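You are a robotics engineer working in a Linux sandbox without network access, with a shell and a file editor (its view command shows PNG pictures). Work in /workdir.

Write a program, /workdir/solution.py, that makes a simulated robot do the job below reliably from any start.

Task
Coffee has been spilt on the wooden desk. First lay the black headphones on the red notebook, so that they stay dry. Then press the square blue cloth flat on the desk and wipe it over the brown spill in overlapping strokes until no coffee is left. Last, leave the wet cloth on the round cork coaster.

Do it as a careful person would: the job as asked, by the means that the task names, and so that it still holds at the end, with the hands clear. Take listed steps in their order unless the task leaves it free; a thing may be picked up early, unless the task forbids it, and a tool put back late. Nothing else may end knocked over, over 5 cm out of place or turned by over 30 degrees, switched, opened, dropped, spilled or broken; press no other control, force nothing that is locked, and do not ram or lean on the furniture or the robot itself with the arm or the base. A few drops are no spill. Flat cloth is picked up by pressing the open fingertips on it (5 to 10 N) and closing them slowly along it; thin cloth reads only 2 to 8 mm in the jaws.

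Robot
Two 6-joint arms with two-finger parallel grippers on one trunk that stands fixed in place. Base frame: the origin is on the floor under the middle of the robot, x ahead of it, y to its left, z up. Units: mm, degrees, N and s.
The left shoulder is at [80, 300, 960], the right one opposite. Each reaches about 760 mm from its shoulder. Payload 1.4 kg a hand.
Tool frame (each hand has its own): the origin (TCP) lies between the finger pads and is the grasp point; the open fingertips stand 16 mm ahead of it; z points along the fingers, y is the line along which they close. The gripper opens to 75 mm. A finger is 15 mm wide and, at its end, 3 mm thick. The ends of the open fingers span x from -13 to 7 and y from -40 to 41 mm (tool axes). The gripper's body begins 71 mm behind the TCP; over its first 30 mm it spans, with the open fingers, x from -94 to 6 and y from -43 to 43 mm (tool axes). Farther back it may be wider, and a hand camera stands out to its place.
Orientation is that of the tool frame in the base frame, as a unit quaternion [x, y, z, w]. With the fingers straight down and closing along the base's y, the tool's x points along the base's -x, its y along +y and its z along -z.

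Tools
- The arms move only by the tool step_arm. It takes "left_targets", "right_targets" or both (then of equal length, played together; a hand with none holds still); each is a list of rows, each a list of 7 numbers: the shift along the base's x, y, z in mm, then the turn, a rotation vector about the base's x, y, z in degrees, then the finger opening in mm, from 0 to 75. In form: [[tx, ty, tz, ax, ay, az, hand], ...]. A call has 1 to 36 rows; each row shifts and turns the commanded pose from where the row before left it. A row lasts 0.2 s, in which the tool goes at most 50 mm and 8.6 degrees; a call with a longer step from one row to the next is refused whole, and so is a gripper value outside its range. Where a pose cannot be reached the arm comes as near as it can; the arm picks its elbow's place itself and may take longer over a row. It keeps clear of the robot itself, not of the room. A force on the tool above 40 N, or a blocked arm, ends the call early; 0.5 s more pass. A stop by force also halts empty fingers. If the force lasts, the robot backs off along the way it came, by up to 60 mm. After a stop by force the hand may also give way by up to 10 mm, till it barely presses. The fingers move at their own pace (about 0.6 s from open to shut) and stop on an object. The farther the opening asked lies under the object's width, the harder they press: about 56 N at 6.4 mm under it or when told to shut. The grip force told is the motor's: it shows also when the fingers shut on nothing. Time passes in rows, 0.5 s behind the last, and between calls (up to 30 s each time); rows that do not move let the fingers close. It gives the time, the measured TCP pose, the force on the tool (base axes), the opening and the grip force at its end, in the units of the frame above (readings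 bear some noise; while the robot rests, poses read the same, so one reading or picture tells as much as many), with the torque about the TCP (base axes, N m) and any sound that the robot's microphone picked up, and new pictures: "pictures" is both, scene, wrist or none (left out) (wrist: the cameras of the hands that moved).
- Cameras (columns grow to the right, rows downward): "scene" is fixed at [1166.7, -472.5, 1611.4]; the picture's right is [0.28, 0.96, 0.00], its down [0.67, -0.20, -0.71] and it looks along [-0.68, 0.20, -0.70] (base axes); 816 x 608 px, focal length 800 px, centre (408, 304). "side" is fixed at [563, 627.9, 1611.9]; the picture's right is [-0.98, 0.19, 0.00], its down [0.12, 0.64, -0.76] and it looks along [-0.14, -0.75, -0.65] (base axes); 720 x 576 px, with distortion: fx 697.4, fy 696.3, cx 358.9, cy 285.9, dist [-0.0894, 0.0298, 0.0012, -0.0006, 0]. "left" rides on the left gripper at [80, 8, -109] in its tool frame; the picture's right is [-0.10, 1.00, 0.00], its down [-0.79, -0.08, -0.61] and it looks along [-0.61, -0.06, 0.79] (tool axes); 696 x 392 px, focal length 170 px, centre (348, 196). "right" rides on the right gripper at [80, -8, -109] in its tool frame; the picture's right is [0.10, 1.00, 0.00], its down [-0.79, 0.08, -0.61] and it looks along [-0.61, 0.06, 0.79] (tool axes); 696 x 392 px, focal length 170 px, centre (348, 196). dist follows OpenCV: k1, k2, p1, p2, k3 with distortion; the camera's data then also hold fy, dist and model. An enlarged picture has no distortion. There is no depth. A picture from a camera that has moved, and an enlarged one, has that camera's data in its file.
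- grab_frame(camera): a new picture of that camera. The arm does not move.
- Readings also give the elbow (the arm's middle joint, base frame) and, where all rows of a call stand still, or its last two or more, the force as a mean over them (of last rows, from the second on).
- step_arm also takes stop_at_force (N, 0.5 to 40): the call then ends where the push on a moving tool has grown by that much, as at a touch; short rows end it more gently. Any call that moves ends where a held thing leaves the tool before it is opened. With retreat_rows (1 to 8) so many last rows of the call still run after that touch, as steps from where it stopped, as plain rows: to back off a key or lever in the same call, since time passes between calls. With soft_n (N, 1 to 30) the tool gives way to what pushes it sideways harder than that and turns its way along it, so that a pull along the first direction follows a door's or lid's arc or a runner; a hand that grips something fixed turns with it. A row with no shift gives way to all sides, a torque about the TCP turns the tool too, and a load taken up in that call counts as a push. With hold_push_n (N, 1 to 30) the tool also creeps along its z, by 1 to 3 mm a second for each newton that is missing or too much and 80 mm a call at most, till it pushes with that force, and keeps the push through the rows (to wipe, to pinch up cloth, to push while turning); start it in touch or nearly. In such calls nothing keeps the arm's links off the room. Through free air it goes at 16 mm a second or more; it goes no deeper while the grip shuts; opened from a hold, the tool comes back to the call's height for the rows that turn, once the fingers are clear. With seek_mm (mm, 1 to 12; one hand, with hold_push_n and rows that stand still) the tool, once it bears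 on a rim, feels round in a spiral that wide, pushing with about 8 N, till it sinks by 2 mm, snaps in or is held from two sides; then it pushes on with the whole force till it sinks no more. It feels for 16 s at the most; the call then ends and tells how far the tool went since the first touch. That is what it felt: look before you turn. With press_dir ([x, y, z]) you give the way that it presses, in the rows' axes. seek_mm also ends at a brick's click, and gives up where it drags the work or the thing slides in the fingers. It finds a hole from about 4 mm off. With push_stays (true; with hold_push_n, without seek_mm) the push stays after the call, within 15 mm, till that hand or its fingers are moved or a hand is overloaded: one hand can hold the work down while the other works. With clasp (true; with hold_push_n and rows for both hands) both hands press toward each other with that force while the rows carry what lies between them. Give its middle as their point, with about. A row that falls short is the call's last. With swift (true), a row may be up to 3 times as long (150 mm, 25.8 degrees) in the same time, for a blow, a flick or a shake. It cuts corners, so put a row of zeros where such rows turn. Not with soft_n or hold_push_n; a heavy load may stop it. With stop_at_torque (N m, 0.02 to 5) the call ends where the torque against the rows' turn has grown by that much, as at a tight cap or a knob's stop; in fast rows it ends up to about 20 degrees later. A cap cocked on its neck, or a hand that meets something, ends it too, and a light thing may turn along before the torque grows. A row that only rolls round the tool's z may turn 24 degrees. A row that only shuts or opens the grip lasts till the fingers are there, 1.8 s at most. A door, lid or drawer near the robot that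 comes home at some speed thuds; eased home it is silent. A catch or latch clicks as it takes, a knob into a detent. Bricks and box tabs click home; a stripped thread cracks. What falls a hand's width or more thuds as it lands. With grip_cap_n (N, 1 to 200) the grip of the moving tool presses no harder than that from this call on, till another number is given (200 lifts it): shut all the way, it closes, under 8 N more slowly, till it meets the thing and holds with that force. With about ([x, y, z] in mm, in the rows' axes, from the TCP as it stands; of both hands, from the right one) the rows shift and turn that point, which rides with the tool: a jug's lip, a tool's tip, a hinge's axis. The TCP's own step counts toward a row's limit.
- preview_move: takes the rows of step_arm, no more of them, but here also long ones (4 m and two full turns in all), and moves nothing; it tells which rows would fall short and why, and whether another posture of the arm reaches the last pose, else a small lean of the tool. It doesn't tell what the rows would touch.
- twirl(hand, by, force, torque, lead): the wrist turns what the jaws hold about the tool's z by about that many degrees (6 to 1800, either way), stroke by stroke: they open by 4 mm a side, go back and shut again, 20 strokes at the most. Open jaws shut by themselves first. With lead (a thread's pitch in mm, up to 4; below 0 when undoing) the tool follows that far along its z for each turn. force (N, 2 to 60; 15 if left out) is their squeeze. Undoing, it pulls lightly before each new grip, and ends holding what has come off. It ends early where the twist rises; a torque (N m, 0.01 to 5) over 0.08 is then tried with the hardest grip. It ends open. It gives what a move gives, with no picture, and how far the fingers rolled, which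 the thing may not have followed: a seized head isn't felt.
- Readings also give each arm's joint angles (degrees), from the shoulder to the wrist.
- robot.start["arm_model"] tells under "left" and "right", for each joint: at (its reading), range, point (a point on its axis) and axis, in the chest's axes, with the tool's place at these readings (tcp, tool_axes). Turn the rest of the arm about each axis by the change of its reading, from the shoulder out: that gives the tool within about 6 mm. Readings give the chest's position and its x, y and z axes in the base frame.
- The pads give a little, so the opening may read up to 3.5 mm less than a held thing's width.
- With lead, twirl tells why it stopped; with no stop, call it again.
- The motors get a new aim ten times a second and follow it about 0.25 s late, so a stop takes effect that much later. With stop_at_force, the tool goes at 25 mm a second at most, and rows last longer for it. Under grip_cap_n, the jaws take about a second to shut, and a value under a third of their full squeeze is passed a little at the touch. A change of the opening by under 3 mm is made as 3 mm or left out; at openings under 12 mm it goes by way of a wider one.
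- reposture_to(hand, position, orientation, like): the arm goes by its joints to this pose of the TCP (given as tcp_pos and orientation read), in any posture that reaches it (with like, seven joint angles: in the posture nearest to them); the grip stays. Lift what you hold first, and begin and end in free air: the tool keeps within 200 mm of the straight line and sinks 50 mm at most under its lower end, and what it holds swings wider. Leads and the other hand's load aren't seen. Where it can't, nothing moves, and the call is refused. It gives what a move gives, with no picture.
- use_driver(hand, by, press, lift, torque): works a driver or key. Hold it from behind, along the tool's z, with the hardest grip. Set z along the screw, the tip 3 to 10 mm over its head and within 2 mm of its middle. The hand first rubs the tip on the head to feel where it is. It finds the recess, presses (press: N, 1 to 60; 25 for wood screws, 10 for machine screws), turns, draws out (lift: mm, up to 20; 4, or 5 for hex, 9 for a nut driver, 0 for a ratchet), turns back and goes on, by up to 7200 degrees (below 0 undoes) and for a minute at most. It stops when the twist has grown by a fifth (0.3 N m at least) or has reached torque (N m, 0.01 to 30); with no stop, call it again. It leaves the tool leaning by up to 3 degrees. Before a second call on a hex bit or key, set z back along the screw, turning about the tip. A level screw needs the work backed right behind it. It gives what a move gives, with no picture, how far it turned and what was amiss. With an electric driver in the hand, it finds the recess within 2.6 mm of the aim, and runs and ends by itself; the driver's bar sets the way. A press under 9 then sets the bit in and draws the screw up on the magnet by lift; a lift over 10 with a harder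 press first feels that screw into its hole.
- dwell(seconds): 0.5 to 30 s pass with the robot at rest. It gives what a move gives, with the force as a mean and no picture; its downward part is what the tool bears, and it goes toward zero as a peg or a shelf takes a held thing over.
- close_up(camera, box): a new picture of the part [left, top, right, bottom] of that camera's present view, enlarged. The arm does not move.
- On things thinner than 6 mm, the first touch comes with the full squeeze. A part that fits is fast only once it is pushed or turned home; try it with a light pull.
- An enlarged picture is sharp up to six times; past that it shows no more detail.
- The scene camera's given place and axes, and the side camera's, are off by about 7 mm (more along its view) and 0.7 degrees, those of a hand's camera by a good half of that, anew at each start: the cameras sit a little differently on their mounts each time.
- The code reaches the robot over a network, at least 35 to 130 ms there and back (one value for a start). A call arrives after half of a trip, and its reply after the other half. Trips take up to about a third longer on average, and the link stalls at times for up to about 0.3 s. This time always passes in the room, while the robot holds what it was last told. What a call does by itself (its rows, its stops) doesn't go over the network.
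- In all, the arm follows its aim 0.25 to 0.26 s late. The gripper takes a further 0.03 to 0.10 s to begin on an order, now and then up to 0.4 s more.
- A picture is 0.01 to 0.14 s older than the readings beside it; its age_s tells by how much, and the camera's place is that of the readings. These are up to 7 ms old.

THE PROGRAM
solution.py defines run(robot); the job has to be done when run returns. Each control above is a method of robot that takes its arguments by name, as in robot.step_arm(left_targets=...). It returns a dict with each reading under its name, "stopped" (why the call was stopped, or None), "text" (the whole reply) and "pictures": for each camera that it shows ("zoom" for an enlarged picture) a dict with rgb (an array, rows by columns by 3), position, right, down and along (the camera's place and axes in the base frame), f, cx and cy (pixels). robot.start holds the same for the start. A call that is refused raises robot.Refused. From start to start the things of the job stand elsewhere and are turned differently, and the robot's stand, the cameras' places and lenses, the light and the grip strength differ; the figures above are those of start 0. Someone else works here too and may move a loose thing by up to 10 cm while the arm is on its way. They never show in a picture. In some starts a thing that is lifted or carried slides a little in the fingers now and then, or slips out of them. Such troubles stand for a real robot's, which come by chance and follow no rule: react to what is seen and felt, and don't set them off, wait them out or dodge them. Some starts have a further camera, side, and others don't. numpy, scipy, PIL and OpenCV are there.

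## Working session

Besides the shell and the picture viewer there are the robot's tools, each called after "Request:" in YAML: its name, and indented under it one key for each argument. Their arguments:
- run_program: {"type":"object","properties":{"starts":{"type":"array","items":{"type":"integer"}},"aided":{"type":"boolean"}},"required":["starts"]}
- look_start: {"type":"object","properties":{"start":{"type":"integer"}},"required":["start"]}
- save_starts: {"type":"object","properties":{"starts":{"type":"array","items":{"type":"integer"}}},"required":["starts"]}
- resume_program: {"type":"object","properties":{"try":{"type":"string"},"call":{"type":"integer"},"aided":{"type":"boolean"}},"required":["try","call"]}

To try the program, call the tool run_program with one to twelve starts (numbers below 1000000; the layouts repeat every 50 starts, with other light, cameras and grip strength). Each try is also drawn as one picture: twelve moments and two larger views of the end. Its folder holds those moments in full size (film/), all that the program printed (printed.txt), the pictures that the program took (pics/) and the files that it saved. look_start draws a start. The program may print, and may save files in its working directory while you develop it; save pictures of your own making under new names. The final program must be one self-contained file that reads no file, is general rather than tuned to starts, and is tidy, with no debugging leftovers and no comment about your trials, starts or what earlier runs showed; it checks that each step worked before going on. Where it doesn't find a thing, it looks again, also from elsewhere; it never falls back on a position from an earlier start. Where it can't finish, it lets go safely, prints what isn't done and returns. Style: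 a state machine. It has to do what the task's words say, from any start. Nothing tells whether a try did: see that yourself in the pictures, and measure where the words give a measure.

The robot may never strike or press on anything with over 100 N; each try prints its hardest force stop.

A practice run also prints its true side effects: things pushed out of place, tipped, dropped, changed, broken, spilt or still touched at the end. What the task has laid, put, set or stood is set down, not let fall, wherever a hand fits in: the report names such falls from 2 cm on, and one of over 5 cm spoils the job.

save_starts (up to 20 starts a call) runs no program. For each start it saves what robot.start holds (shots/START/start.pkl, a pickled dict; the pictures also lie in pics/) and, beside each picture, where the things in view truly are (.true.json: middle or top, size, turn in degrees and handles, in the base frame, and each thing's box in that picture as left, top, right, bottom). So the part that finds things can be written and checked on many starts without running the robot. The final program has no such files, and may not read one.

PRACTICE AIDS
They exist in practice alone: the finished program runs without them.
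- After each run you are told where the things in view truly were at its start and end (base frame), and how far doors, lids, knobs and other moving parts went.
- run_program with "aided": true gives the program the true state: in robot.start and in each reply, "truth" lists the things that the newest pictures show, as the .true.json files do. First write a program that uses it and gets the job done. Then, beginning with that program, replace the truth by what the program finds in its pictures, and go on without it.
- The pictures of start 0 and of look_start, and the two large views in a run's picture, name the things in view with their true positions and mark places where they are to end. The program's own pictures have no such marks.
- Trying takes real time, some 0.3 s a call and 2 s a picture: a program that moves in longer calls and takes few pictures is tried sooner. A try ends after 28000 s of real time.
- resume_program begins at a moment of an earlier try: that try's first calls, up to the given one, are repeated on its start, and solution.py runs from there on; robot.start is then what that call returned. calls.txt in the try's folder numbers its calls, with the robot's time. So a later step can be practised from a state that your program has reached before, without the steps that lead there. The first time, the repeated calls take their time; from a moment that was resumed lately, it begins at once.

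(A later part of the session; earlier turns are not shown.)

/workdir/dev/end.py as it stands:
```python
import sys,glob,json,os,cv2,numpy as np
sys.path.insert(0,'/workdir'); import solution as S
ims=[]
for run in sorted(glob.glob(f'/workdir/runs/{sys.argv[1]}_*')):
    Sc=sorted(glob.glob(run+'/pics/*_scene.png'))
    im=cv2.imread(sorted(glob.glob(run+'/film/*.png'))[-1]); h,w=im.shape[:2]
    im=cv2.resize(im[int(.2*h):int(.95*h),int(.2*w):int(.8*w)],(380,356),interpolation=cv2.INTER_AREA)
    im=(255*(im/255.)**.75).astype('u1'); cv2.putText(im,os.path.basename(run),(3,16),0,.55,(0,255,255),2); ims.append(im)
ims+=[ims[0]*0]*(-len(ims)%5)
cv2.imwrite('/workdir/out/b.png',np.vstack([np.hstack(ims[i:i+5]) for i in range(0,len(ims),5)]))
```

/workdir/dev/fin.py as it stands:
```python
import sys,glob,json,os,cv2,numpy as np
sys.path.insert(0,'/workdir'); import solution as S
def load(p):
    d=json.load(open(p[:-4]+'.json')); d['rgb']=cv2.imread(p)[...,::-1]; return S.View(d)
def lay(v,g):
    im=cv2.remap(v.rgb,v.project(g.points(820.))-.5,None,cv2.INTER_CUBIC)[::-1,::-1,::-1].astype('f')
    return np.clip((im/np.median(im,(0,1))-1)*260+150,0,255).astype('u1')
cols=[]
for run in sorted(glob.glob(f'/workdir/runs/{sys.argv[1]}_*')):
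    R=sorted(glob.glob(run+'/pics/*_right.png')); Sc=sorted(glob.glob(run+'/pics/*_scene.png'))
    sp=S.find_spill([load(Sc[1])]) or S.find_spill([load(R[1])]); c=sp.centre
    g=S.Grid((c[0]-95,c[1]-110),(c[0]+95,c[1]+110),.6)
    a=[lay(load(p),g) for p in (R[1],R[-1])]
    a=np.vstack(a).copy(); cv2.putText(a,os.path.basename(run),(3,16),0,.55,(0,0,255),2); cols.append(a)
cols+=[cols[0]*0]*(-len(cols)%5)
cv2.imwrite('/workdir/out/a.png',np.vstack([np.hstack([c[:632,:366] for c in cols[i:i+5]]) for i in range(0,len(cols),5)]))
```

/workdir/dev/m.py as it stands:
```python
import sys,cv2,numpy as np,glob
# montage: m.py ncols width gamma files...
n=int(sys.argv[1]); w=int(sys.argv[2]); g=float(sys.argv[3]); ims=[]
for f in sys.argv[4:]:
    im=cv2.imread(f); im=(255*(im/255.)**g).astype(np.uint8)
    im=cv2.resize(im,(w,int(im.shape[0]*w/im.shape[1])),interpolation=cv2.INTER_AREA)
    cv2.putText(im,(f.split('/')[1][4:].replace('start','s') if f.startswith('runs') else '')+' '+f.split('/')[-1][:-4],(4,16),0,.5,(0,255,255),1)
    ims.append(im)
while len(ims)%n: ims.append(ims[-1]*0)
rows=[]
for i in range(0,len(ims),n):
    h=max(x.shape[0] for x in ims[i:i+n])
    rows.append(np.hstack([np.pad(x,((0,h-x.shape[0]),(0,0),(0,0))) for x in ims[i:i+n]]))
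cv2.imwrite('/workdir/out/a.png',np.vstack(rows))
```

View /workdir/out/b.png

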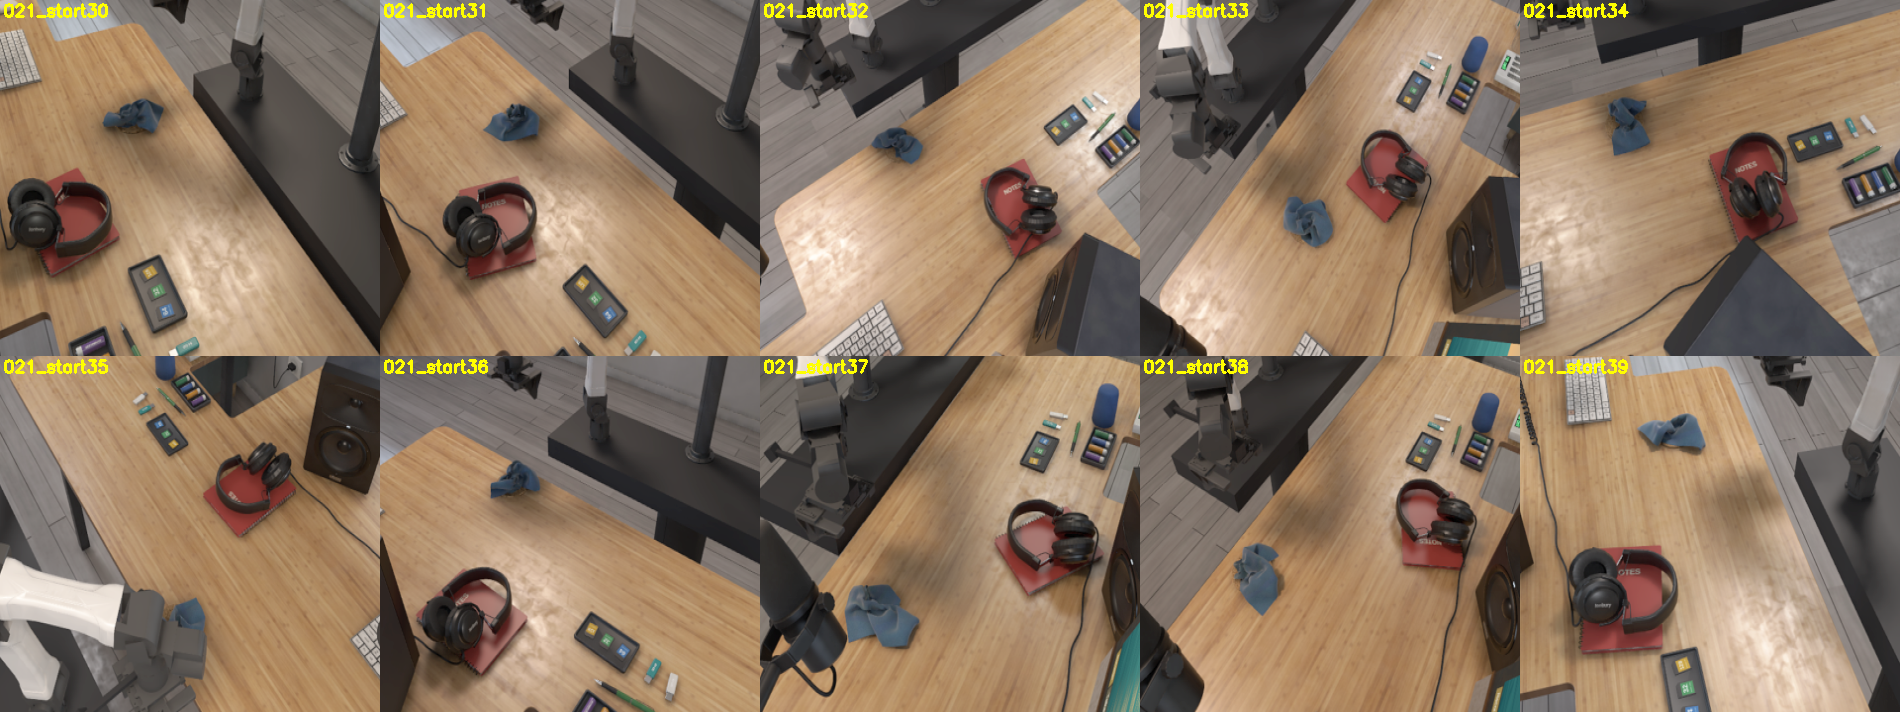

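Request:
run_program:
  starts: [40,41,42,43,44,45,46,47,48,49]
  aided: false

```text
start 40: the program ran to its end; ended at 161 s after 88 calls; force stops 0; side effects: none; picture: runs/022_start40/film.png
truly, at the start (base frame, mm): headphones middle [671.0, -445.0, 862.0], turned -90.0 degrees; notebook middle [617.0, -184.0, 826.0], turned 30.0 degrees; cleaning cloth middle [373.0, 98.0, 821.0], its own corners [[263.0, 198.0, 821.0], [276.0, -9.0, 821.0], [475.0, 1.0, 821.0], [462.0, 208.0, 822.0]], 100% lying open; coaster middle [293.0, -449.0, 823.0], turned 29.0 degrees; usb stick middle [536.0, 215.0, 824.0], turned -78.0 degrees; usb stick middle [531.0, 170.0, 824.0], turned -90.0 degrees; memory card middle [535.0, 100.0, 825.0], turned -96.0 degrees; spare windscreen middle [655.0, 260.0, 868.0], turned -90.0 degrees; memory card middle [535.0, 60.0, 825.0], turned -89.0 degrees; card tray middle [535.0, 60.0, 825.0], turned -90.0 degrees; pen middle [605.0, 150.0, 825.0], turned -83.0 degrees; memory card middle [535.0, 20.0, 825.0], turned -82.0 degrees; rechargeable cell middle [675.0, 192.0, 831.0], turned -90.0 degrees; rechargeable cell middle [675.0, 162.0, 831.0], turned -90.0 degrees; cell tray middle [675.0, 145.0, 827.0], turned -90.0 degrees; rechargeable cell middle [675.0, 132.0, 831.0], turned -90.0 degrees
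truly, at the end (base frame, mm): headphones middle [624.0, -181.0, 875.0], turned -108.0 degrees; notebook middle [617.0, -184.0, 826.0], turned 30.0 degrees; cleaning cloth middle [297.0, -446.0, 839.0], its own corners [[347.0, -427.0, 824.0], [216.0, -408.0, 810.0], [238.0, -456.0, 821.0], [353.0, -481.0, 821.0]], 28% lying open; coaster middle [293.0, -449.0, 823.0], turned 29.0 degrees
truly, parts that move: microphone turns from 0 (shut) to 25 (open) degrees: 0 at the start, 0 to 0 on the way, 0 at the end; ctrl key slides from 0 (shut) to 2 (open) mm: -0 at the start, -0 to -0 on the way, -0 at the end; fn key slides from 0 (shut) to 2 (open) mm: -0 at the start, -0 to -0 on the way, -0 at the end; shift key slides from 0 (shut) to 2 (open) mm: -0 at the start, -0 to -0 on the way, -0 at the end; alt key slides from 0 (shut) to 2 (open) mm: -0 at the start, -0 to -0 on the way, -0 at the end; caps key slides from 0 (shut) to 2 (open) mm: -0 at the start, -0 to -0 on the way, -0 at the end; letter z key slides from 0 (shut) to 2 (open) mm: -0 at the start, -0 to -0 on the way, -0 at the end; tab key slides from 0 (shut) to 2 (open) mm: -0 at the start, -0 to -0 on the way, -0 at the end
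The job is done.

start 41: the program ran to its end; ended at 162 s after 92 calls; force stops 0; side effects: none; picture: runs/022_start41/film.png
truly, at the start (base frame, mm): headphones middle [671.0, -395.0, 862.0], turned -90.0 degrees; notebook middle [609.0, -120.0, 826.0], turned -75.0 degrees; cleaning cloth middle [373.0, 148.0, 821.0], its own corners [[263.0, 248.0, 821.0], [276.0, 41.0, 821.0], [475.0, 52.0, 821.0], [462.0, 258.0, 822.0]], 100% lying open; coaster middle [471.0, -421.0, 823.0], turned 153.0 degrees; usb stick middle [535.0, 265.0, 824.0], turned -78.0 degrees; usb stick middle [531.0, 220.0, 824.0], turned -90.0 degrees; memory card middle [535.0, 150.0, 825.0], turned -96.0 degrees; memory card middle [535.0, 110.0, 825.0], turned -89.0 degrees; card tray middle [535.0, 110.0, 825.0], turned -90.0 degrees; pen middle [605.0, 200.0, 825.0], turned -83.0 degrees; memory card middle [535.0, 70.0, 825.0], turned -82.0 degrees; spare windscreen middle [655.0, 310.0, 868.0], turned -90.0 degrees; rechargeable cell middle [675.0, 242.0, 831.0], turned -90.0 degrees; rechargeable cell middle [675.0, 212.0, 831.0], turned -90.0 degrees; cell tray middle [675.0, 195.0, 827.0], turned -90.0 degrees; rechargeable cell middle [675.0, 182.0, 831.0], turned -90.0 degrees
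truly, at the end (base frame, mm): headphones middle [618.0, -108.0, 878.0], turned -105.0 degrees; notebook middle [609.0, -120.0, 826.0], turned -76.0 degrees; cleaning cloth middle [466.0, -428.0, 835.0], its own corners [[563.0, -406.0, 821.0], [458.0, -390.0, 827.0], [425.0, -422.0, 827.0], [496.0, -414.0, 829.0]], 25% lying open; coaster middle [471.0, -421.0, 823.0], turned 153.0 degrees; microphone middle [468.0, -736.0, 1200.0], turned to 0.0 degrees (shut 0.0, open 25.0); foam windscreen middle [432.0, -735.0, 1249.0], turned -162.0 degrees
truly, parts that move: microphone turns from 0 (shut) to 25 (open) degrees: 0 at the start, 0 to 0 on the way, 0 at the end; ctrl key slides from 0 (shut) to 2 (open) mm: -0 at the start, -0 to -0 on the way, -0 at the end; fn key slides from 0 (shut) to 2 (open) mm: -0 at the start, -0 to -0 on the way, -0 at the end; shift key slides from 0 (shut) to 2 (open) mm: -0 at the start, -0 to -0 on the way, -0 at the end; alt key slides from 0 (shut) to 2 (open) mm: -0 at the start, -0 to -0 on the way, -0 at the end; caps key slides from 0 (shut) to 2 (open) mm: -0 at the start, -0 to -0 on the way, -0 at the end; letter z key slides from 0 (shut) to 2 (open) mm: -0 at the start, -0 to -0 on the way, -0 at the end; letter a key slides from 0 (shut) to 2 (open) mm: -0 at the start, -0 to -0 on the way, -0 at the end
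The job is done.

start 42: the program ran to its end; ended at 176 s after 89 calls; force stops 0; side effects: none; picture: runs/022_start42/film.png
truly, at the start (base frame, mm): headphones middle [671.0, -395.0, 862.0], turned -90.0 degrees; notebook middle [633.0, -153.0, 826.0], turned -92.0 degrees; cleaning cloth middle [373.0, 148.0, 821.0], its own corners [[263.0, 248.0, 821.0], [276.0, 41.0, 821.0], [475.0, 52.0, 821.0], [462.0, 258.0, 822.0]], 100% lying open; coaster middle [328.0, -537.0, 823.0], turned -22.0 degrees; usb stick middle [535.0, 265.0, 824.0], turned -78.0 degrees; usb stick middle [531.0, 220.0, 824.0], turned -90.0 degrees; memory card middle [535.0, 150.0, 825.0], turned -96.0 degrees; memory card middle [535.0, 110.0, 825.0], turned -89.0 degrees; card tray middle [535.0, 110.0, 825.0], turned -90.0 degrees; pen middle [605.0, 200.0, 825.0], turned -83.0 degrees; memory card middle [535.0, 70.0, 825.0], turned -82.0 degrees; spare windscreen middle [655.0, 310.0, 868.0], turned -90.0 degrees; rechargeable cell middle [675.0, 242.0, 831.0], turned -90.0 degrees; rechargeable cell middle [675.0, 212.0, 831.0], turned -90.0 degrees; rechargeable cell middle [675.0, 182.0, 831.0], turned -90.0 degrees; cell tray middle [675.0, 195.0, 827.0], turned -90.0 degrees
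truly, at the end (base frame, mm): headphones middle [641.0, -155.0, 875.0], turned -111.0 degrees; notebook middle [633.0, -153.0, 826.0], turned -92.0 degrees; cleaning cloth middle [328.0, -537.0, 840.0], its own corners [[371.0, -544.0, 828.0], [312.0, -482.0, 822.0], [298.0, -512.0, 827.0], [344.0, -561.0, 827.0]], 20% lying open; coaster middle [328.0, -537.0, 823.0], turned -22.0 degrees; microphone middle [468.0, -736.0, 1200.0], turned to 0.0 degrees (shut 0.0, open 25.0); foam windscreen middle [432.0, -735.0, 1249.0], turned -162.0 degrees; usb stick middle [535.0, 265.0, 824.0], turned -78.0 degrees
truly, parts that move: ctrl key slides from 0 (shut) to 2 (open) mm: -0 at the start, -0 to -0 on the way, -0 at the end; fn key slides from 0 (shut) to 2 (open) mm: -0 at the start, -0 to -0 on the way, -0 at the end; microphone turns from 0 (shut) to 25 (open) degrees: 0 at the start, 0 to 0 on the way, 0 at the end; shift key slides from 0 (shut) to 2 (open) mm: -0 at the start, -0 to -0 on the way, -0 at the end; alt key slides from 0 (shut) to 2 (open) mm: -0 at the start, -0 to -0 on the way, -0 at the end; caps key slides from 0 (shut) to 2 (open) mm: -0 at the start, -0 to -0 on the way, -0 at the end; letter z key slides from 0 (shut) to 2 (open) mm: -0 at the start, -0 to -0 on the way, -0 at the end; letter a key slides from 0 (shut) to 2 (open) mm: -0 at the start, -0 to -0 on the way, -0 at the end
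The job is done.

start 43: the program ran to its end; ended at 241 s after 154 calls; force stops 0; side effects: none; picture: runs/022_start43/film.png
truly, at the start (base frame, mm): headphones middle [671.0, -445.0, 862.0], turned -90.0 degrees; notebook middle [622.0, -145.0, 826.0], turned 56.0 degrees; cleaning cloth middle [373.0, 98.0, 821.0], its own corners [[263.0, 198.0, 821.0], [276.0, -9.0, 821.0], [475.0, 2.0, 821.0], [462.0, 208.0, 822.0]], 100% lying open; coaster middle [315.0, -396.0, 823.0], turned -72.0 degrees; usb stick middle [535.0, 215.0, 824.0], turned -78.0 degrees; usb stick middle [531.0, 170.0, 824.0], turned -90.0 degrees; memory card middle [535.0, 100.0, 825.0], turned -96.0 degrees; spare windscreen middle [655.0, 260.0, 868.0], turned -90.0 degrees; memory card middle [535.0, 60.0, 825.0], turned -89.0 degrees; card tray middle [535.0, 60.0, 825.0], turned -90.0 degrees; pen middle [605.0, 150.0, 825.0], turned -83.0 degrees; memory card middle [535.0, 20.0, 825.0], turned -82.0 degrees; rechargeable cell middle [675.0, 192.0, 831.0], turned -90.0 degrees; microphone middle [468.0, -786.0, 1200.0], turned to 0.0 degrees (shut 0.0, open 25.0); foam windscreen middle [432.0, -785.0, 1249.0], turned -162.0 degrees; rechargeable cell middle [675.0, 162.0, 831.0], turned -90.0 degrees
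truly, at the end (base frame, mm): headphones middle [627.0, -148.0, 875.0], turned -108.0 degrees; notebook middle [622.0, -145.0, 826.0], turned 56.0 degrees; cleaning cloth middle [320.0, -396.0, 838.0], its own corners [[382.0, -342.0, 821.0], [248.0, -354.0, 821.0], [285.0, -418.0, 827.0], [359.0, -426.0, 826.0]], 27% lying open; coaster middle [315.0, -396.0, 823.0], turned -72.0 degrees
truly, parts that move: microphone turns from 0 (shut) to 25 (open) degrees: 0 at the start, 0 to 0 on the way, 0 at the end; ctrl key slides from 0 (shut) to 2 (open) mm: -0 at the start, -0 to -0 on the way, -0 at the end; fn key slides from 0 (shut) to 2 (open) mm: -0 at the start, -0 to -0 on the way, -0 at the end; shift key slides from 0 (shut) to 2 (open) mm: -0 at the start, -0 to -0 on the way, -0 at the end; alt key slides from 0 (shut) to 2 (open) mm: -0 at the start, -0 to -0 on the way, -0 at the end; caps key slides from 0 (shut) to 2 (open) mm: -0 at the start, -0 to -0 on the way, -0 at the end; letter z key slides from 0 (shut) to 2 (open) mm: -0 at the start, -0 to -0 on the way, -0 at the end; tab key slides from 0 (shut) to 2 (open) mm: -0 at the start, -0 to -0 on the way, -0 at the end
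The job is done.

start 44: the program ran to its end; ended at 174 s after 93 calls; force stops 0; side effects: none; picture: runs/022_start44/film.png
truly, at the start (base frame, mm): headphones middle [671.0, -495.0, 862.0], turned -90.0 degrees; notebook middle [662.0, -288.0, 826.0], turned 95.0 degrees; cleaning cloth middle [373.0, 48.0, 821.0], its own corners [[263.0, 148.0, 821.0], [276.0, -59.0, 821.0], [475.0, -48.0, 821.0], [462.0, 158.0, 822.0]], 100% lying open; coaster middle [333.0, -419.0, 823.0], turned 23.0 degrees; usb stick middle [535.0, 165.0, 824.0], turned -78.0 degrees; usb stick middle [531.0, 120.0, 824.0], turned -90.0 degrees; spare windscreen middle [655.0, 210.0, 868.0], turned -90.0 degrees; memory card middle [535.0, 50.0, 825.0], turned -96.0 degrees; pen middle [605.0, 100.0, 825.0], turned -83.0 degrees; memory card middle [535.0, 10.0, 825.0], turned -89.0 degrees; card tray middle [535.0, 10.0, 825.0], turned -90.0 degrees; rechargeable cell middle [675.0, 142.0, 831.0], turned -90.0 degrees; memory card middle [535.0, -30.0, 825.0], turned -82.0 degrees
truly, at the end (base frame, mm): headphones middle [660.0, -283.0, 875.0], turned -96.0 degrees; notebook middle [662.0, -288.0, 826.0], turned 95.0 degrees; cleaning cloth middle [328.0, -414.0, 839.0], its own corners [[320.0, -350.0, 823.0], [234.0, -407.0, 828.0], [288.0, -430.0, 827.0], [372.0, -488.0, 823.0]], 29% lying open; coaster middle [333.0, -419.0, 823.0], turned 23.0 degrees
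truly, parts that move: ctrl key slides from 0 (shut) to 2 (open) mm: -0 at the start, -0 to -0 on the way, -0 at the end; microphone turns from 0 (shut) to 25 (open) degrees: 0 at the start, 0 to 0 on the way, 0 at the end; fn key slides from 0 (shut) to 2 (open) mm: -0 at the start, -0 to -0 on the way, -0 at the end; shift key slides from 0 (shut) to 2 (open) mm: -0 at the start, -0 to -0 on the way, -0 at the end; caps key slides from 0 (shut) to 2 (open) mm: -0 at the start, -0 to -0 on the way, -0 at the end; alt key slides from 0 (shut) to 2 (open) mm: -0 at the start, -0 to -0 on the way, -0 at the end; tab key slides from 0 (shut) to 2 (open) mm: -0 at the start, -0 to -0 on the way, -0 at the end; tick key slides from 0 (shut) to 2 (open) mm: -0 at the start, -0 to -0 on the way, -0 at the end
The job is done.

start 45: the program ran to its end; ended at 168 s after 91 calls; force stops 0; side effects: none; picture: runs/022_start45/film.png
truly, at the start (base frame, mm): headphones middle [721.0, -445.0, 862.0], turned -90.0 degrees; notebook middle [671.0, -178.0, 826.0], turned 113.0 degrees; cleaning cloth middle [423.0, 98.0, 821.0], its own corners [[313.0, 198.0, 821.0], [326.0, -9.0, 821.0], [525.0, 1.0, 821.0], [512.0, 208.0, 822.0]], 100% lying open; coaster middle [337.0, -411.0, 823.0], turned -27.0 degrees; usb stick middle [586.0, 215.0, 824.0], turned -78.0 degrees; usb stick middle [581.0, 170.0, 824.0], turned -90.0 degrees; memory card middle [585.0, 100.0, 825.0], turned -96.0 degrees; memory card middle [585.0, 60.0, 825.0], turned -89.0 degrees; card tray middle [585.0, 60.0, 825.0], turned -90.0 degrees; pen middle [655.0, 150.0, 825.0], turned -83.0 degrees; spare windscreen middle [705.0, 260.0, 868.0], turned -90.0 degrees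; memory card middle [585.0, 20.0, 825.0], turned -82.0 degrees
truly, at the end (base frame, mm): headphones middle [678.0, -173.0, 875.0], turned -120.0 degrees; notebook middle [671.0, -178.0, 826.0], turned 113.0 degrees; cleaning cloth middle [336.0, -409.0, 837.0], its own corners [[369.0, -319.0, 821.0], [294.0, -348.0, 821.0], [302.0, -436.0, 827.0], [370.0, -439.0, 828.0]], 34% lying open; coaster middle [337.0, -411.0, 823.0], turned -27.0 degrees
truly, parts that move: microphone turns from 0 (shut) to 25 (open) degrees: 0 at the start, 0 to 0 on the way, 0 at the end; ctrl key slides from 0 (shut) to 2 (open) mm: -0 at the start, -0 to -0 on the way, -0 at the end; fn key slides from 0 (shut) to 2 (open) mm: -0 at the start, -0 to -0 on the way, -0 at the end; shift key slides from 0 (shut) to 2 (open) mm: -0 at the start, -0 to -0 on the way, -0 at the end; alt key slides from 0 (shut) to 2 (open) mm: -0 at the start, -0 to -0 on the way, -0 at the end; caps key slides from 0 (shut) to 2 (open) mm: -0 at the start, -0 to -0 on the way, -0 at the end; tab key slides from 0 (shut) to 2 (open) mm: -0 at the start, -0 to -0 on the way, -0 at the end; letter z key slides from 0 (shut) to 2 (open) mm: -0 at the start, -0 to -0 on the way, -0 at the end
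The job is done.

start 46: the program ran to its end; ended at 165 s after 91 calls; force stops 0; side effects: none; picture: runs/022_start46/film.png
truly, at the start (base frame, mm): headphones middle [671.0, -445.0, 862.0], turned -90.0 degrees; notebook middle [634.0, -169.0, 826.0], turned -108.0 degrees; cleaning cloth middle [373.0, 98.0, 821.0], its own corners [[263.0, 198.0, 821.0], [276.0, -9.0, 821.0], [475.0, 2.0, 821.0], [462.0, 208.0, 822.0]], 100% lying open; coaster middle [417.0, -421.0, 823.0], turned 156.0 degrees; usb stick middle [535.0, 215.0, 824.0], turned -78.0 degrees; usb stick middle [531.0, 170.0, 824.0], turned -90.0 degrees; memory card middle [535.0, 100.0, 825.0], turned -96.0 degrees; spare windscreen middle [655.0, 260.0, 868.0], turned -90.0 degrees; memory card middle [535.0, 60.0, 825.0], turned -89.0 degrees; pen middle [605.0, 150.0, 825.0], turned -83.0 degrees; card tray middle [535.0, 60.0, 825.0], turned -90.0 degrees; memory card middle [535.0, 20.0, 825.0], turned -82.0 degrees; rechargeable cell middle [675.0, 192.0, 831.0], turned -90.0 degrees; rechargeable cell middle [675.0, 162.0, 831.0], turned -90.0 degrees; cell tray middle [675.0, 145.0, 827.0], turned -90.0 degrees; rechargeable cell middle [675.0, 132.0, 831.0], turned -90.0 degrees
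truly, at the end (base frame, mm): headphones middle [640.0, -169.0, 875.0], turned -119.0 degrees; notebook middle [634.0, -169.0, 826.0], turned -108.0 degrees; cleaning cloth middle [413.0, -431.0, 840.0], its own corners [[444.0, -427.0, 827.0], [363.0, -391.0, 821.0], [386.0, -407.0, 827.0], [424.0, -475.0, 821.0]], 22% lying open; coaster middle [417.0, -421.0, 823.0], turned 156.0 degrees; microphone middle [468.0, -786.0, 1200.0], turned to 0.0 degrees (shut 0.0, open 25.0)
truly, parts that move: microphone turns from 0 (shut) to 25 (open) degrees: 0 at the start, 0 to 0 on the way, 0 at the end; ctrl key slides from 0 (shut) to 2 (open) mm: -0 at the start, -0 to -0 on the way, -0 at the end; fn key slides from 0 (shut) to 2 (open) mm: -0 at the start, -0 to -0 on the way, -0 at the end; shift key slides from 0 (shut) to 2 (open) mm: -0 at the start, -0 to -0 on the way, -0 at the end; alt key slides from 0 (shut) to 2 (open) mm: -0 at the start, -0 to -0 on the way, -0 at the end; caps key slides from 0 (shut) to 2 (open) mm: -0 at the start, -0 to -0 on the way, -0 at the end; letter z key slides from 0 (shut) to 2 (open) mm: -0 at the start, -0 to -0 on the way, -0 at the end; tab key slides from 0 (shut) to 2 (open) mm: -0 at the start, -0 to -0 on the way, -0 at the end
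The job is done.

start 47: the program ran to its end; ended at 163 s after 89 calls; force stops 0; side effects: none; picture: runs/022_start47/film.png
truly, at the start (base frame, mm): headphones middle [671.0, -445.0, 862.0], turned -90.0 degrees; notebook middle [650.0, -136.0, 826.0], turned -100.0 degrees; cleaning cloth middle [373.0, 98.0, 821.0], its own corners [[263.0, 198.0, 821.0], [276.0, -9.0, 821.0], [475.0, 2.0, 821.0], [462.0, 208.0, 822.0]], 100% lying open; coaster middle [403.0, -342.0, 823.0], turned 68.0 degrees; usb stick middle [535.0, 215.0, 824.0], turned -78.0 degrees; usb stick middle [531.0, 170.0, 824.0], turned -90.0 degrees; memory card middle [535.0, 100.0, 825.0], turned -96.0 degrees; spare windscreen middle [655.0, 260.0, 868.0], turned -90.0 degrees; memory card middle [535.0, 60.0, 825.0], turned -89.0 degrees; pen middle [605.0, 150.0, 825.0], turned -83.0 degrees; card tray middle [535.0, 60.0, 825.0], turned -90.0 degrees; memory card middle [535.0, 20.0, 825.0], turned -82.0 degrees; rechargeable cell middle [675.0, 192.0, 831.0], turned -90.0 degrees; rechargeable cell middle [675.0, 162.0, 831.0], turned -90.0 degrees; cell tray middle [675.0, 145.0, 827.0], turned -90.0 degrees; rechargeable cell middle [675.0, 132.0, 831.0], turned -90.0 degrees
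truly, at the end (base frame, mm): headphones middle [655.0, -133.0, 875.0], turned -64.0 degrees; notebook middle [650.0, -136.0, 826.0], turned -100.0 degrees; cleaning cloth middle [413.0, -343.0, 838.0], its own corners [[418.0, -341.0, 828.0], [342.0, -368.0, 821.0], [389.0, -342.0, 827.0], [486.0, -320.0, 821.0]], 27% lying open; coaster middle [403.0, -342.0, 823.0], turned 68.0 degrees
truly, parts that move: ctrl key slides from 0 (shut) to 2 (open) mm: -0 at the start, -0 to -0 on the way, -0 at the end; fn key slides from 0 (shut) to 2 (open) mm: -0 at the start, -0 to -0 on the way, -0 at the end; shift key slides from 0 (shut) to 2 (open) mm: -0 at the start, -0 to -0 on the way, -0 at the end; alt key slides from 0 (shut) to 2 (open) mm: -0 at the start, -0 to -0 on the way, -0 at the end; caps key slides from 0 (shut) to 2 (open) mm: -0 at the start, -0 to -0 on the way, -0 at the end; letter z key slides from 0 (shut) to 2 (open) mm: -0 at the start, -0 to -0 on the way, -0 at the end; tab key slides from 0 (shut) to 2 (open) mm: -0 at the start, -0 to -0 on the way, -0 at the end; letter a key slides from 0 (shut) to 2 (open) mm: -0 at the start, -0 to -0 on the way, -0 at the end
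The job is done.

start 48: the program ran to its end; ended at 170 s after 92 calls; force stops 0; side effects: none; picture: runs/022_start48/film.png
truly, at the start (base frame, mm): headphones middle [721.0, -445.0, 862.0], turned -90.0 degrees; notebook middle [679.0, -241.0, 826.0], turned -111.0 degrees; cleaning cloth middle [423.0, 98.0, 821.0], its own corners [[313.0, 198.0, 821.0], [326.0, -9.0, 821.0], [525.0, 2.0, 821.0], [512.0, 208.0, 822.0]], 100% lying open; coaster middle [400.0, -418.0, 823.0], turned -106.0 degrees; usb stick middle [585.0, 215.0, 824.0], turned -78.0 degrees; usb stick middle [581.0, 170.0, 824.0], turned -90.0 degrees; memory card middle [585.0, 100.0, 825.0], turned -96.0 degrees; memory card middle [585.0, 60.0, 825.0], turned -89.0 degrees; card tray middle [585.0, 60.0, 825.0], turned -90.0 degrees; pen middle [655.0, 150.0, 825.0], turned -83.0 degrees; spare windscreen middle [705.0, 260.0, 868.0], turned -90.0 degrees; memory card middle [585.0, 20.0, 825.0], turned -82.0 degrees
truly, at the end (base frame, mm): headphones middle [683.0, -238.0, 875.0], turned -78.0 degrees; notebook middle [679.0, -241.0, 826.0], turned -111.0 degrees; cleaning cloth middle [404.0, -421.0, 835.0], its own corners [[466.0, -434.0, 821.0], [365.0, -385.0, 829.0], [396.0, -451.0, 827.0], [460.0, -446.0, 821.0]], 31% lying open; coaster middle [400.0, -418.0, 823.0], turned -106.0 degrees
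truly, parts that move: microphone turns from 0 (shut) to 25 (open) degrees: 0 at the start, 0 to 0 on the way, 0 at the end; ctrl key slides from 0 (shut) to 2 (open) mm: -0 at the start, -0 to -0 on the way, -0 at the end; shift key slides from 0 (shut) to 2 (open) mm: -0 at the start, -0 to -0 on the way, -0 at the end; alt key slides from 0 (shut) to 2 (open) mm: -0 at the start, -0 to -0 on the way, -0 at the end; caps key slides from 0 (shut) to 2 (open) mm: -0 at the start, -0 to -0 on the way, -0 at the end; tab key slides from 0 (shut) to 2 (open) mm: -0 at the start, -0 to -0 on the way, -0 at the end; esc key slides from 0 (shut) to 2 (open) mm: -0 at the start, -0 to -0 on the way, -0 at the end; letter a key slides from 0 (shut) to 2 (open) mm: -0 at the start, -0 to -0 on the way, -0 at the end
The job is done.

start 49: the program ran to its end; ended at 156 s after 85 calls; force stops 0; side effects: none; picture: runs/022_start49/film.png
truly, at the start (base frame, mm): headphones middle [621.0, -495.0, 862.0], turned -90.0 degrees; notebook middle [555.0, -240.0, 826.0], turned -19.0 degrees; cleaning cloth middle [323.0, 48.0, 821.0], its own corners [[213.0, 148.0, 821.0], [226.0, -59.0, 821.0], [425.0, -48.0, 821.0], [412.0, 158.0, 822.0]], 100% lying open; coaster middle [306.0, -458.0, 823.0], turned 57.0 degrees; usb stick middle [485.0, 165.0, 824.0], turned -78.0 degrees; usb stick middle [481.0, 120.0, 824.0], turned -90.0 degrees; spare windscreen middle [605.0, 210.0, 868.0], turned -90.0 degrees; memory card middle [485.0, 50.0, 825.0], turned -96.0 degrees; pen middle [555.0, 100.0, 825.0], turned -83.0 degrees; memory card middle [485.0, 10.0, 825.0], turned -89.0 degrees; card tray middle [485.0, 10.0, 825.0], turned -90.0 degrees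; rechargeable cell middle [625.0, 142.0, 831.0], turned -90.0 degrees; rechargeable cell middle [625.0, 112.0, 831.0], turned -90.0 degrees; memory card middle [485.0, -30.0, 825.0], turned -82.0 degrees; cell tray middle [625.0, 95.0, 827.0], turned -90.0 degrees; rechargeable cell middle [625.0, 82.0, 831.0], turned -90.0 degrees
truly, at the end (base frame, mm): headphones middle [562.0, -234.0, 875.0], turned -102.0 degrees; notebook middle [555.0, -240.0, 826.0], turned -19.0 degrees; cleaning cloth middle [317.0, -467.0, 837.0], its own corners [[405.0, -437.0, 821.0], [286.0, -408.0, 821.0], [268.0, -473.0, 827.0], [352.0, -526.0, 821.0]], 29% lying open; coaster middle [306.0, -458.0, 823.0], turned 57.0 degrees
truly, parts that move: ctrl key slides from 0 (shut) to 2 (open) mm: -0 at the start, -0 to -0 on the way, -0 at the end; fn key slides from 0 (shut) to 2 (open) mm: -0 at the start, -0 to -0 on the way, -0 at the end; shift key slides from 0 (shut) to 2 (open) mm: -0 at the start, -0 to -0 on the way, -0 at the end; microphone turns from 0 (shut) to 25 (open) degrees: 0 at the start, 0 to 0 on the way, 0 at the end; caps key slides from 0 (shut) to 2 (open) mm: -0 at the start, -0 to -0 on the way, -0 at the end; alt key slides from 0 (shut) to 2 (open) mm: -0 at the start, -0 to -0 on the way, -0 at the end; tab key slides from 0 (shut) to 2 (open) mm: -0 at the start, -0 to -0 on the way, -0 at the end; letter z key slides from 0 (shut) to 2 (open) mm: -0 at the start, -0 to -0 on the way, -0 at the end
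The job is done.
```

```bash
cd /workdir; python dev/fin.py 022; python dev/end.py 022; cat runs/022_start43/printed.txt; awk '{printf "%s:%s%s ", $1,$2,substr($4,1,1)}' runs/022_start43/calls.txt; echo; ls runs/022_start43/pics | grep png | tr '\n' ' '
```

```text
The job is done.
1:0.8s 2:2.7s 3:3.7s 4:3.7g 5:5.5s 6:5.5g 7:9.7s 8:9.7g 9:9.8g 10:13.2s 11:16.2s 12:16.3g 13:18.5s 14:18.5g 15:21.9s 16:25.1s 17:26.7s 18:27.7s 19:32.0s 20:32.8s 21:32.8g 22:33.0g 23:34.9s 24:35.9s 25:38.8s 26:39.8s 27:40.7s 28:41.7s 29:42.6s 30:44.4s 31:45.7s 32:45.8g 33:45.9g 34:49.1s 35:49.2g 36:49.3g 37:51.0s 38:51.0g 39:52.7s 40:53.4s 41:56.2s 42:65.9s 43:69.9s 44:69.9g 45:74.0s 46:77.2s 47:80.7s 48:84.1s 49:87.4s 50:91.0s 51:94.3s 52:97.7s 53:101.2s 54:107.2s 55:108.1s 56:109.9s 57:112.2s 58:115.0s 59:115.0g 60:115.2g 61:118.2s 62:118.2g 63:118.4g 64:119.8s 65:119.8g 66:121.5s 67:123.2s 68:131.2s 69:133.7s 70:134.8s 71:138.7s 72:138.8g 73:139.0g 74:142.6s 75:142.6g 76:142.8g 77:146.0s 78:147.9s 79:150.2s 80:152.1s 81:153.9s 82:159.4s 83:161.2s 84:162.9s 85:162.9g 86:163.2g 87:165.3s 88:165.4g 89:165.6g 90:169.7s 91:169.8g 92:171.8s 93:171.8g 94:175.0s 95:178.8s 96:180.2s 97:181.2s 98:182.1s 99:183.4s 100:184.2s 101:184.2g 102:184.4g 103:185.8s 104:186.5s 105:186.5g 106:186.7g 107:188.2s 108:191.1s 109:192.1s 110:193.0s 111:194.0s 112:194.7s 113:196.5s 114:198.1s 115:198.2g 116:198.3g 117:198.9g 118:199.1g 119:201.8s 120:201.9g 121:202.1g 122:205.1s 123:205.1g 124:207.1s 125:207.2g 126:210.2s 127:213.5s 128:214.9s 129:216.2s 130:217.2s 131:218.7s 132:219.7s 133:219.7g 134:219.9g 135:221.3s 136:222.1s 137:222.1g 138:222.3g 139:223.5s 140:226.5s 141:227.4s 142:228.4s 143:229.3s 144:230.3s 145:232.0s 146:233.6s 147:233.6g 148:233.8g 149:234.4g 150:234.6g 151:237.1s 152:237.2g 153:237.3g 154:241.4s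 
000_left.png 000_right.png 000_scene.png 000_side.png 004_scene.png 006_right.png 009_scene.png 010_right.png 014_right.png 016_right.png 026_right.png 027_scene.png 039_right.png 040_scene.png 042_right.png 043_scene.png 045_right.png 053_right.png 075_right.png 076_scene.png 078_right.png 079_scene.png 081_right.png 090_right.png 091_scene.png 093_right.png 094_scene.png 105_right.png 106_scene.png 108_right.png 109_scene.png 111_right.png 113_right.png 122_right.png 123_scene.png 126_right.png 127_scene.png 137_right.png 138_scene.png 139_right.png 140_scene.png 142_right.png 143_scene.png 145_right.png 147_right.png 156_right.png 157_scene.png 160_right.png 161_scene.png 170_right.png 171_scene.png 172_right.png 173_scene.png 175_right.png 176_scene.png 
```

View /workdir/out/a.png

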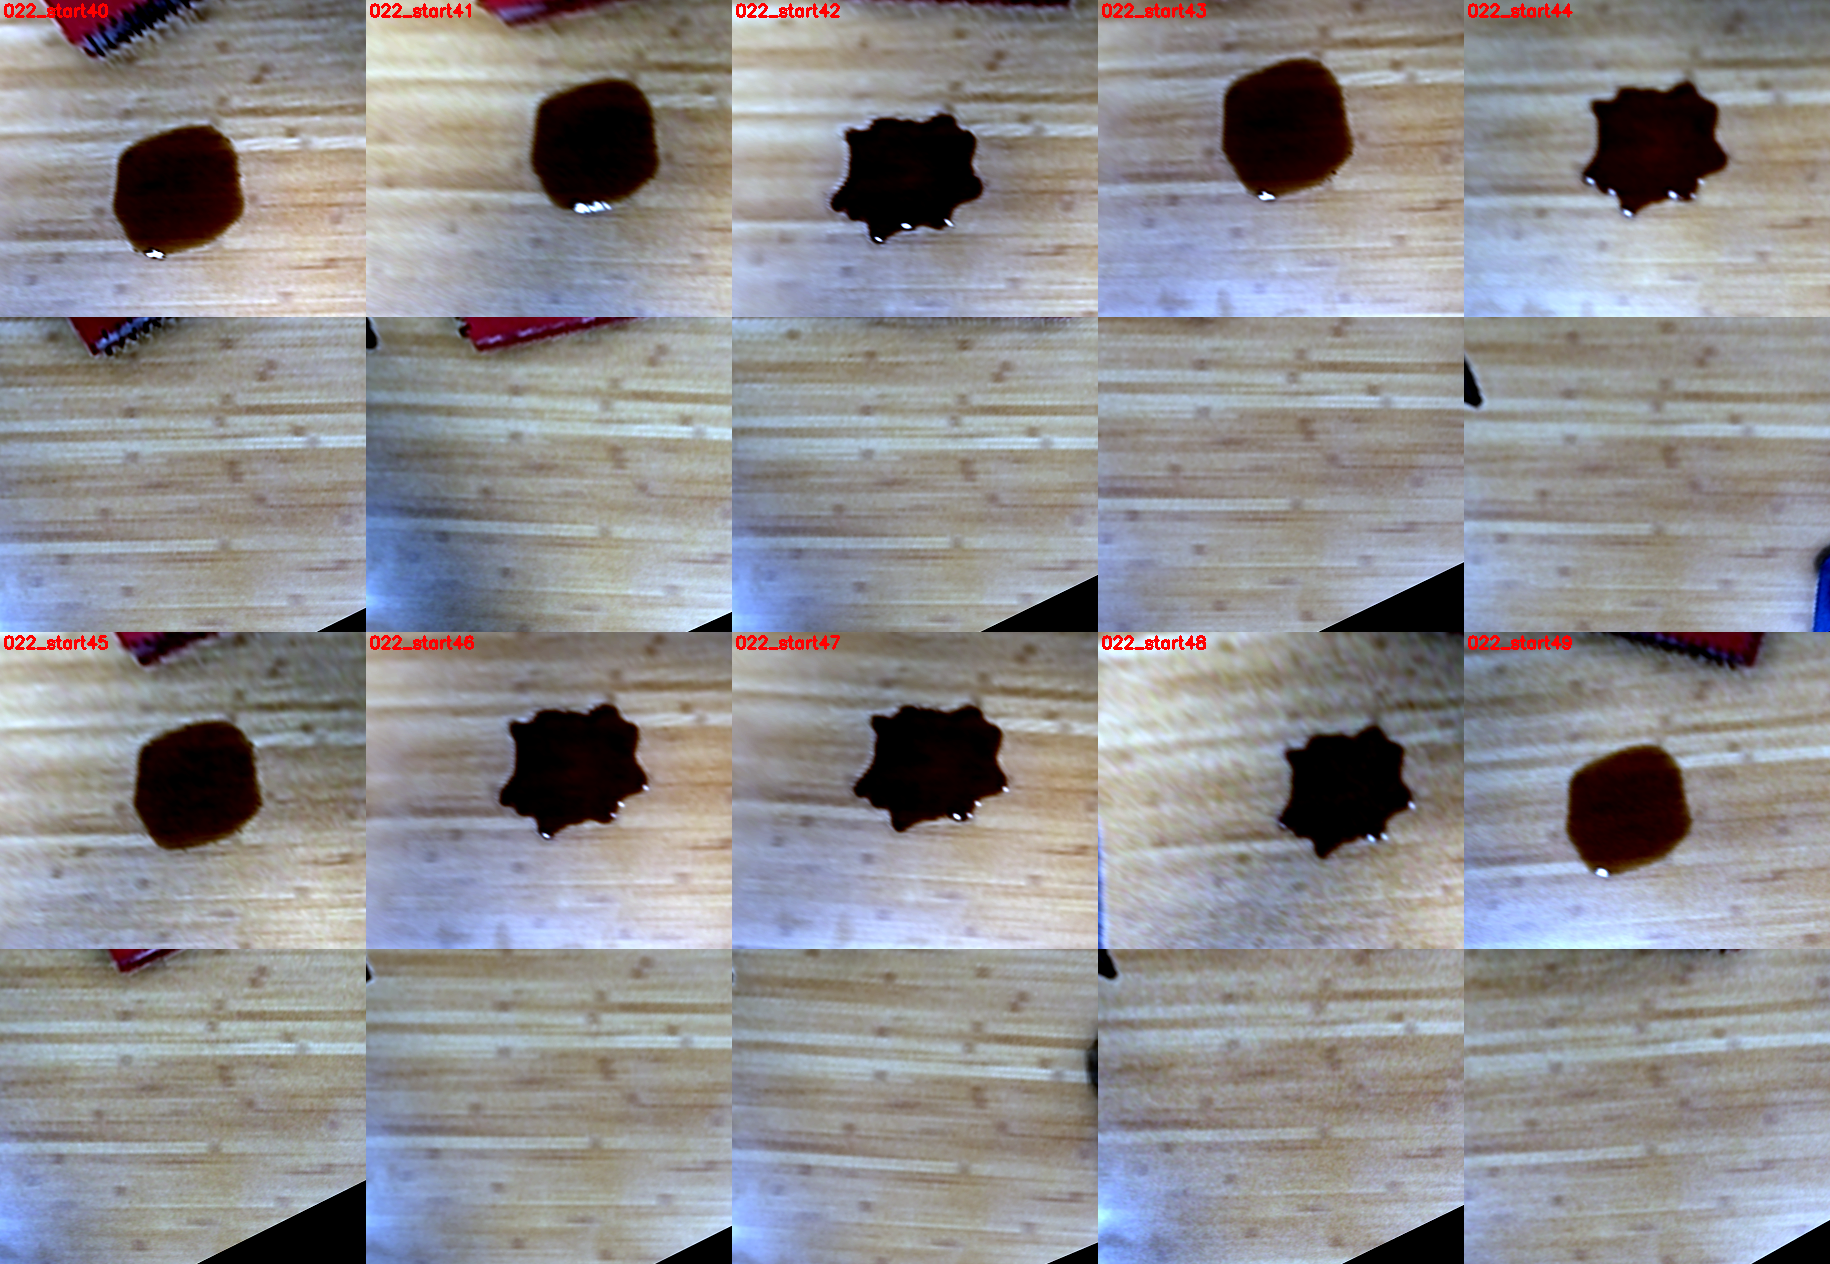

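View /workdir/runs/022_start43/film.png

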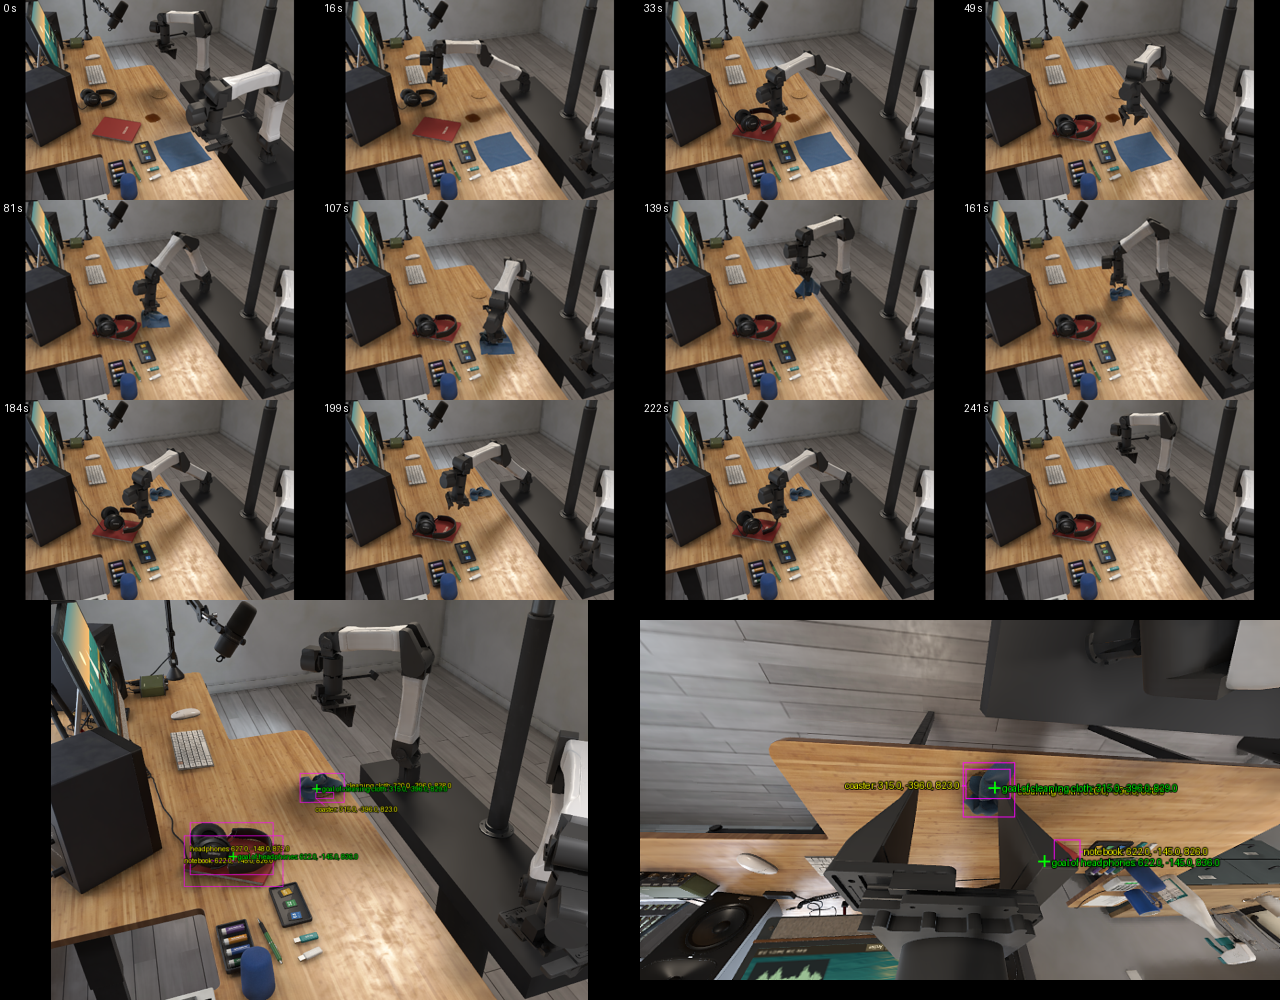

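```bash
cd /workdir; sed -n 1,60p dev/off.py; cd runs/022_start43/pics; python /workdir/dev/m.py 3 640 0.8 039_right.png 040_scene.png 108_right.png 109_scene.png 111_right.png 139_right.png 140_scene.png 175_right.png 176_scene.png
```

```text
import sys,json,glob,cv2,numpy as np,os
np.set_printoptions(suppress=True,precision=1,linewidth=170)
ns={'__name__':'sol'}
import types; M=types.ModuleType('sol'); sys.modules['sol']=M
exec('\n'.join(open(f).read() for f in sorted(glob.glob('/workdir/src/[a-y]_*.py'))),M.__dict__)
globals().update({k:v for k,v in M.__dict__.items() if not k.startswith('__')})
from common import loadpic,tile,load
CAM_T=np.array([80,-8,-108.3]); CAM_AX=np.array([[0.10,1,0],[-0.79,0.08,-0.61],[-0.61,0.06,0.79]])
u,_,vt=np.linalg.svd(CAM_AX); CAM_AX=u@vt
def view(path,gap=75,wrist=None):
    p=loadpic(path); v=View(p)
    if wrist or (wrist is None and 'right' in path):
        v.tool=v.axes.T@CAM_AX; v.tcp=v.origin-v.tool@CAM_T; v.hide_gripper(v.tcp,v.tool,gap)
    return v
def show(a): return np.ascontiguousarray(a[::-1,::-1])
def rgb(v,g,z=820): 
    px=v.project(g.points(z))-.5; return cv2.remap(v.rgb,px,None,1)[...,::-1].copy()
def classes(t):
    o=np.zeros(t.seen.shape+(3,),'u1'); o[t.seen]=(255,255,255); o[t.wood]=(120,180,220); o[t.black>.5]=(70,70,70); o[t.cloth]=(255,100,0); o[t.notebook]=(0,0,255); o[t.coffee]=(0,200,0); return o
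S7=[0,1,3,8,10,14,18,20,22,25,26,29]
def reg(path,ref,gap=75,wrist=None,fix=None):
    v=view(path,gap,wrist); G=Grain(ref); G.support=None; x=G.locate(v,v.tcp,np.zeros(6) if fix is None else fix)
    return (v.corrected(x,v.tcp) if x is not None else v),x,G.support
def truth(s):
    import pickle
    return load(s%50)[1]
def looks(run):
    """list of dict(n, cam, state, path, view(corrected)) for each grab_frame of a run"""
    d=f'/workdir/runs/{run}/'; meta=json.load(open(d+'meta.json')); out=[]; state=None; fix=np.zeros(6)
    files={c:[f for f in sorted(glob.glob(d+f'pics/*_{c}.png')) if '000_' not in f] for c in('right','scene','zoom')}
    for l in open(d+'log.txt'):
        w=l.split()
        if w and w[0]=='STATE': state=w[1]
        if len(w)>2 and w[1] in('grab_frame','close_up'):
            cam='zoom' if w[1]=='close_up' else w[2].strip("[]',"); m=meta[w[0]]; e=dict(n=int(w[0]),cam=cam,state=state,path=files[cam].pop(0),gap=m['gap'],tcp=np.array(m['tcp']))
            if m.get('fix'): fix=np.array(m['fix'])
            e['fix']=fix; e['src']=w[2].strip("[]',"); out.append(e)
    return out
def vw(e):
    v=view(e['path'],e['gap'],e['src']=='right')
    return v.corrected(e['fix'],e['tcp']) if e['src']=='right' else v
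```

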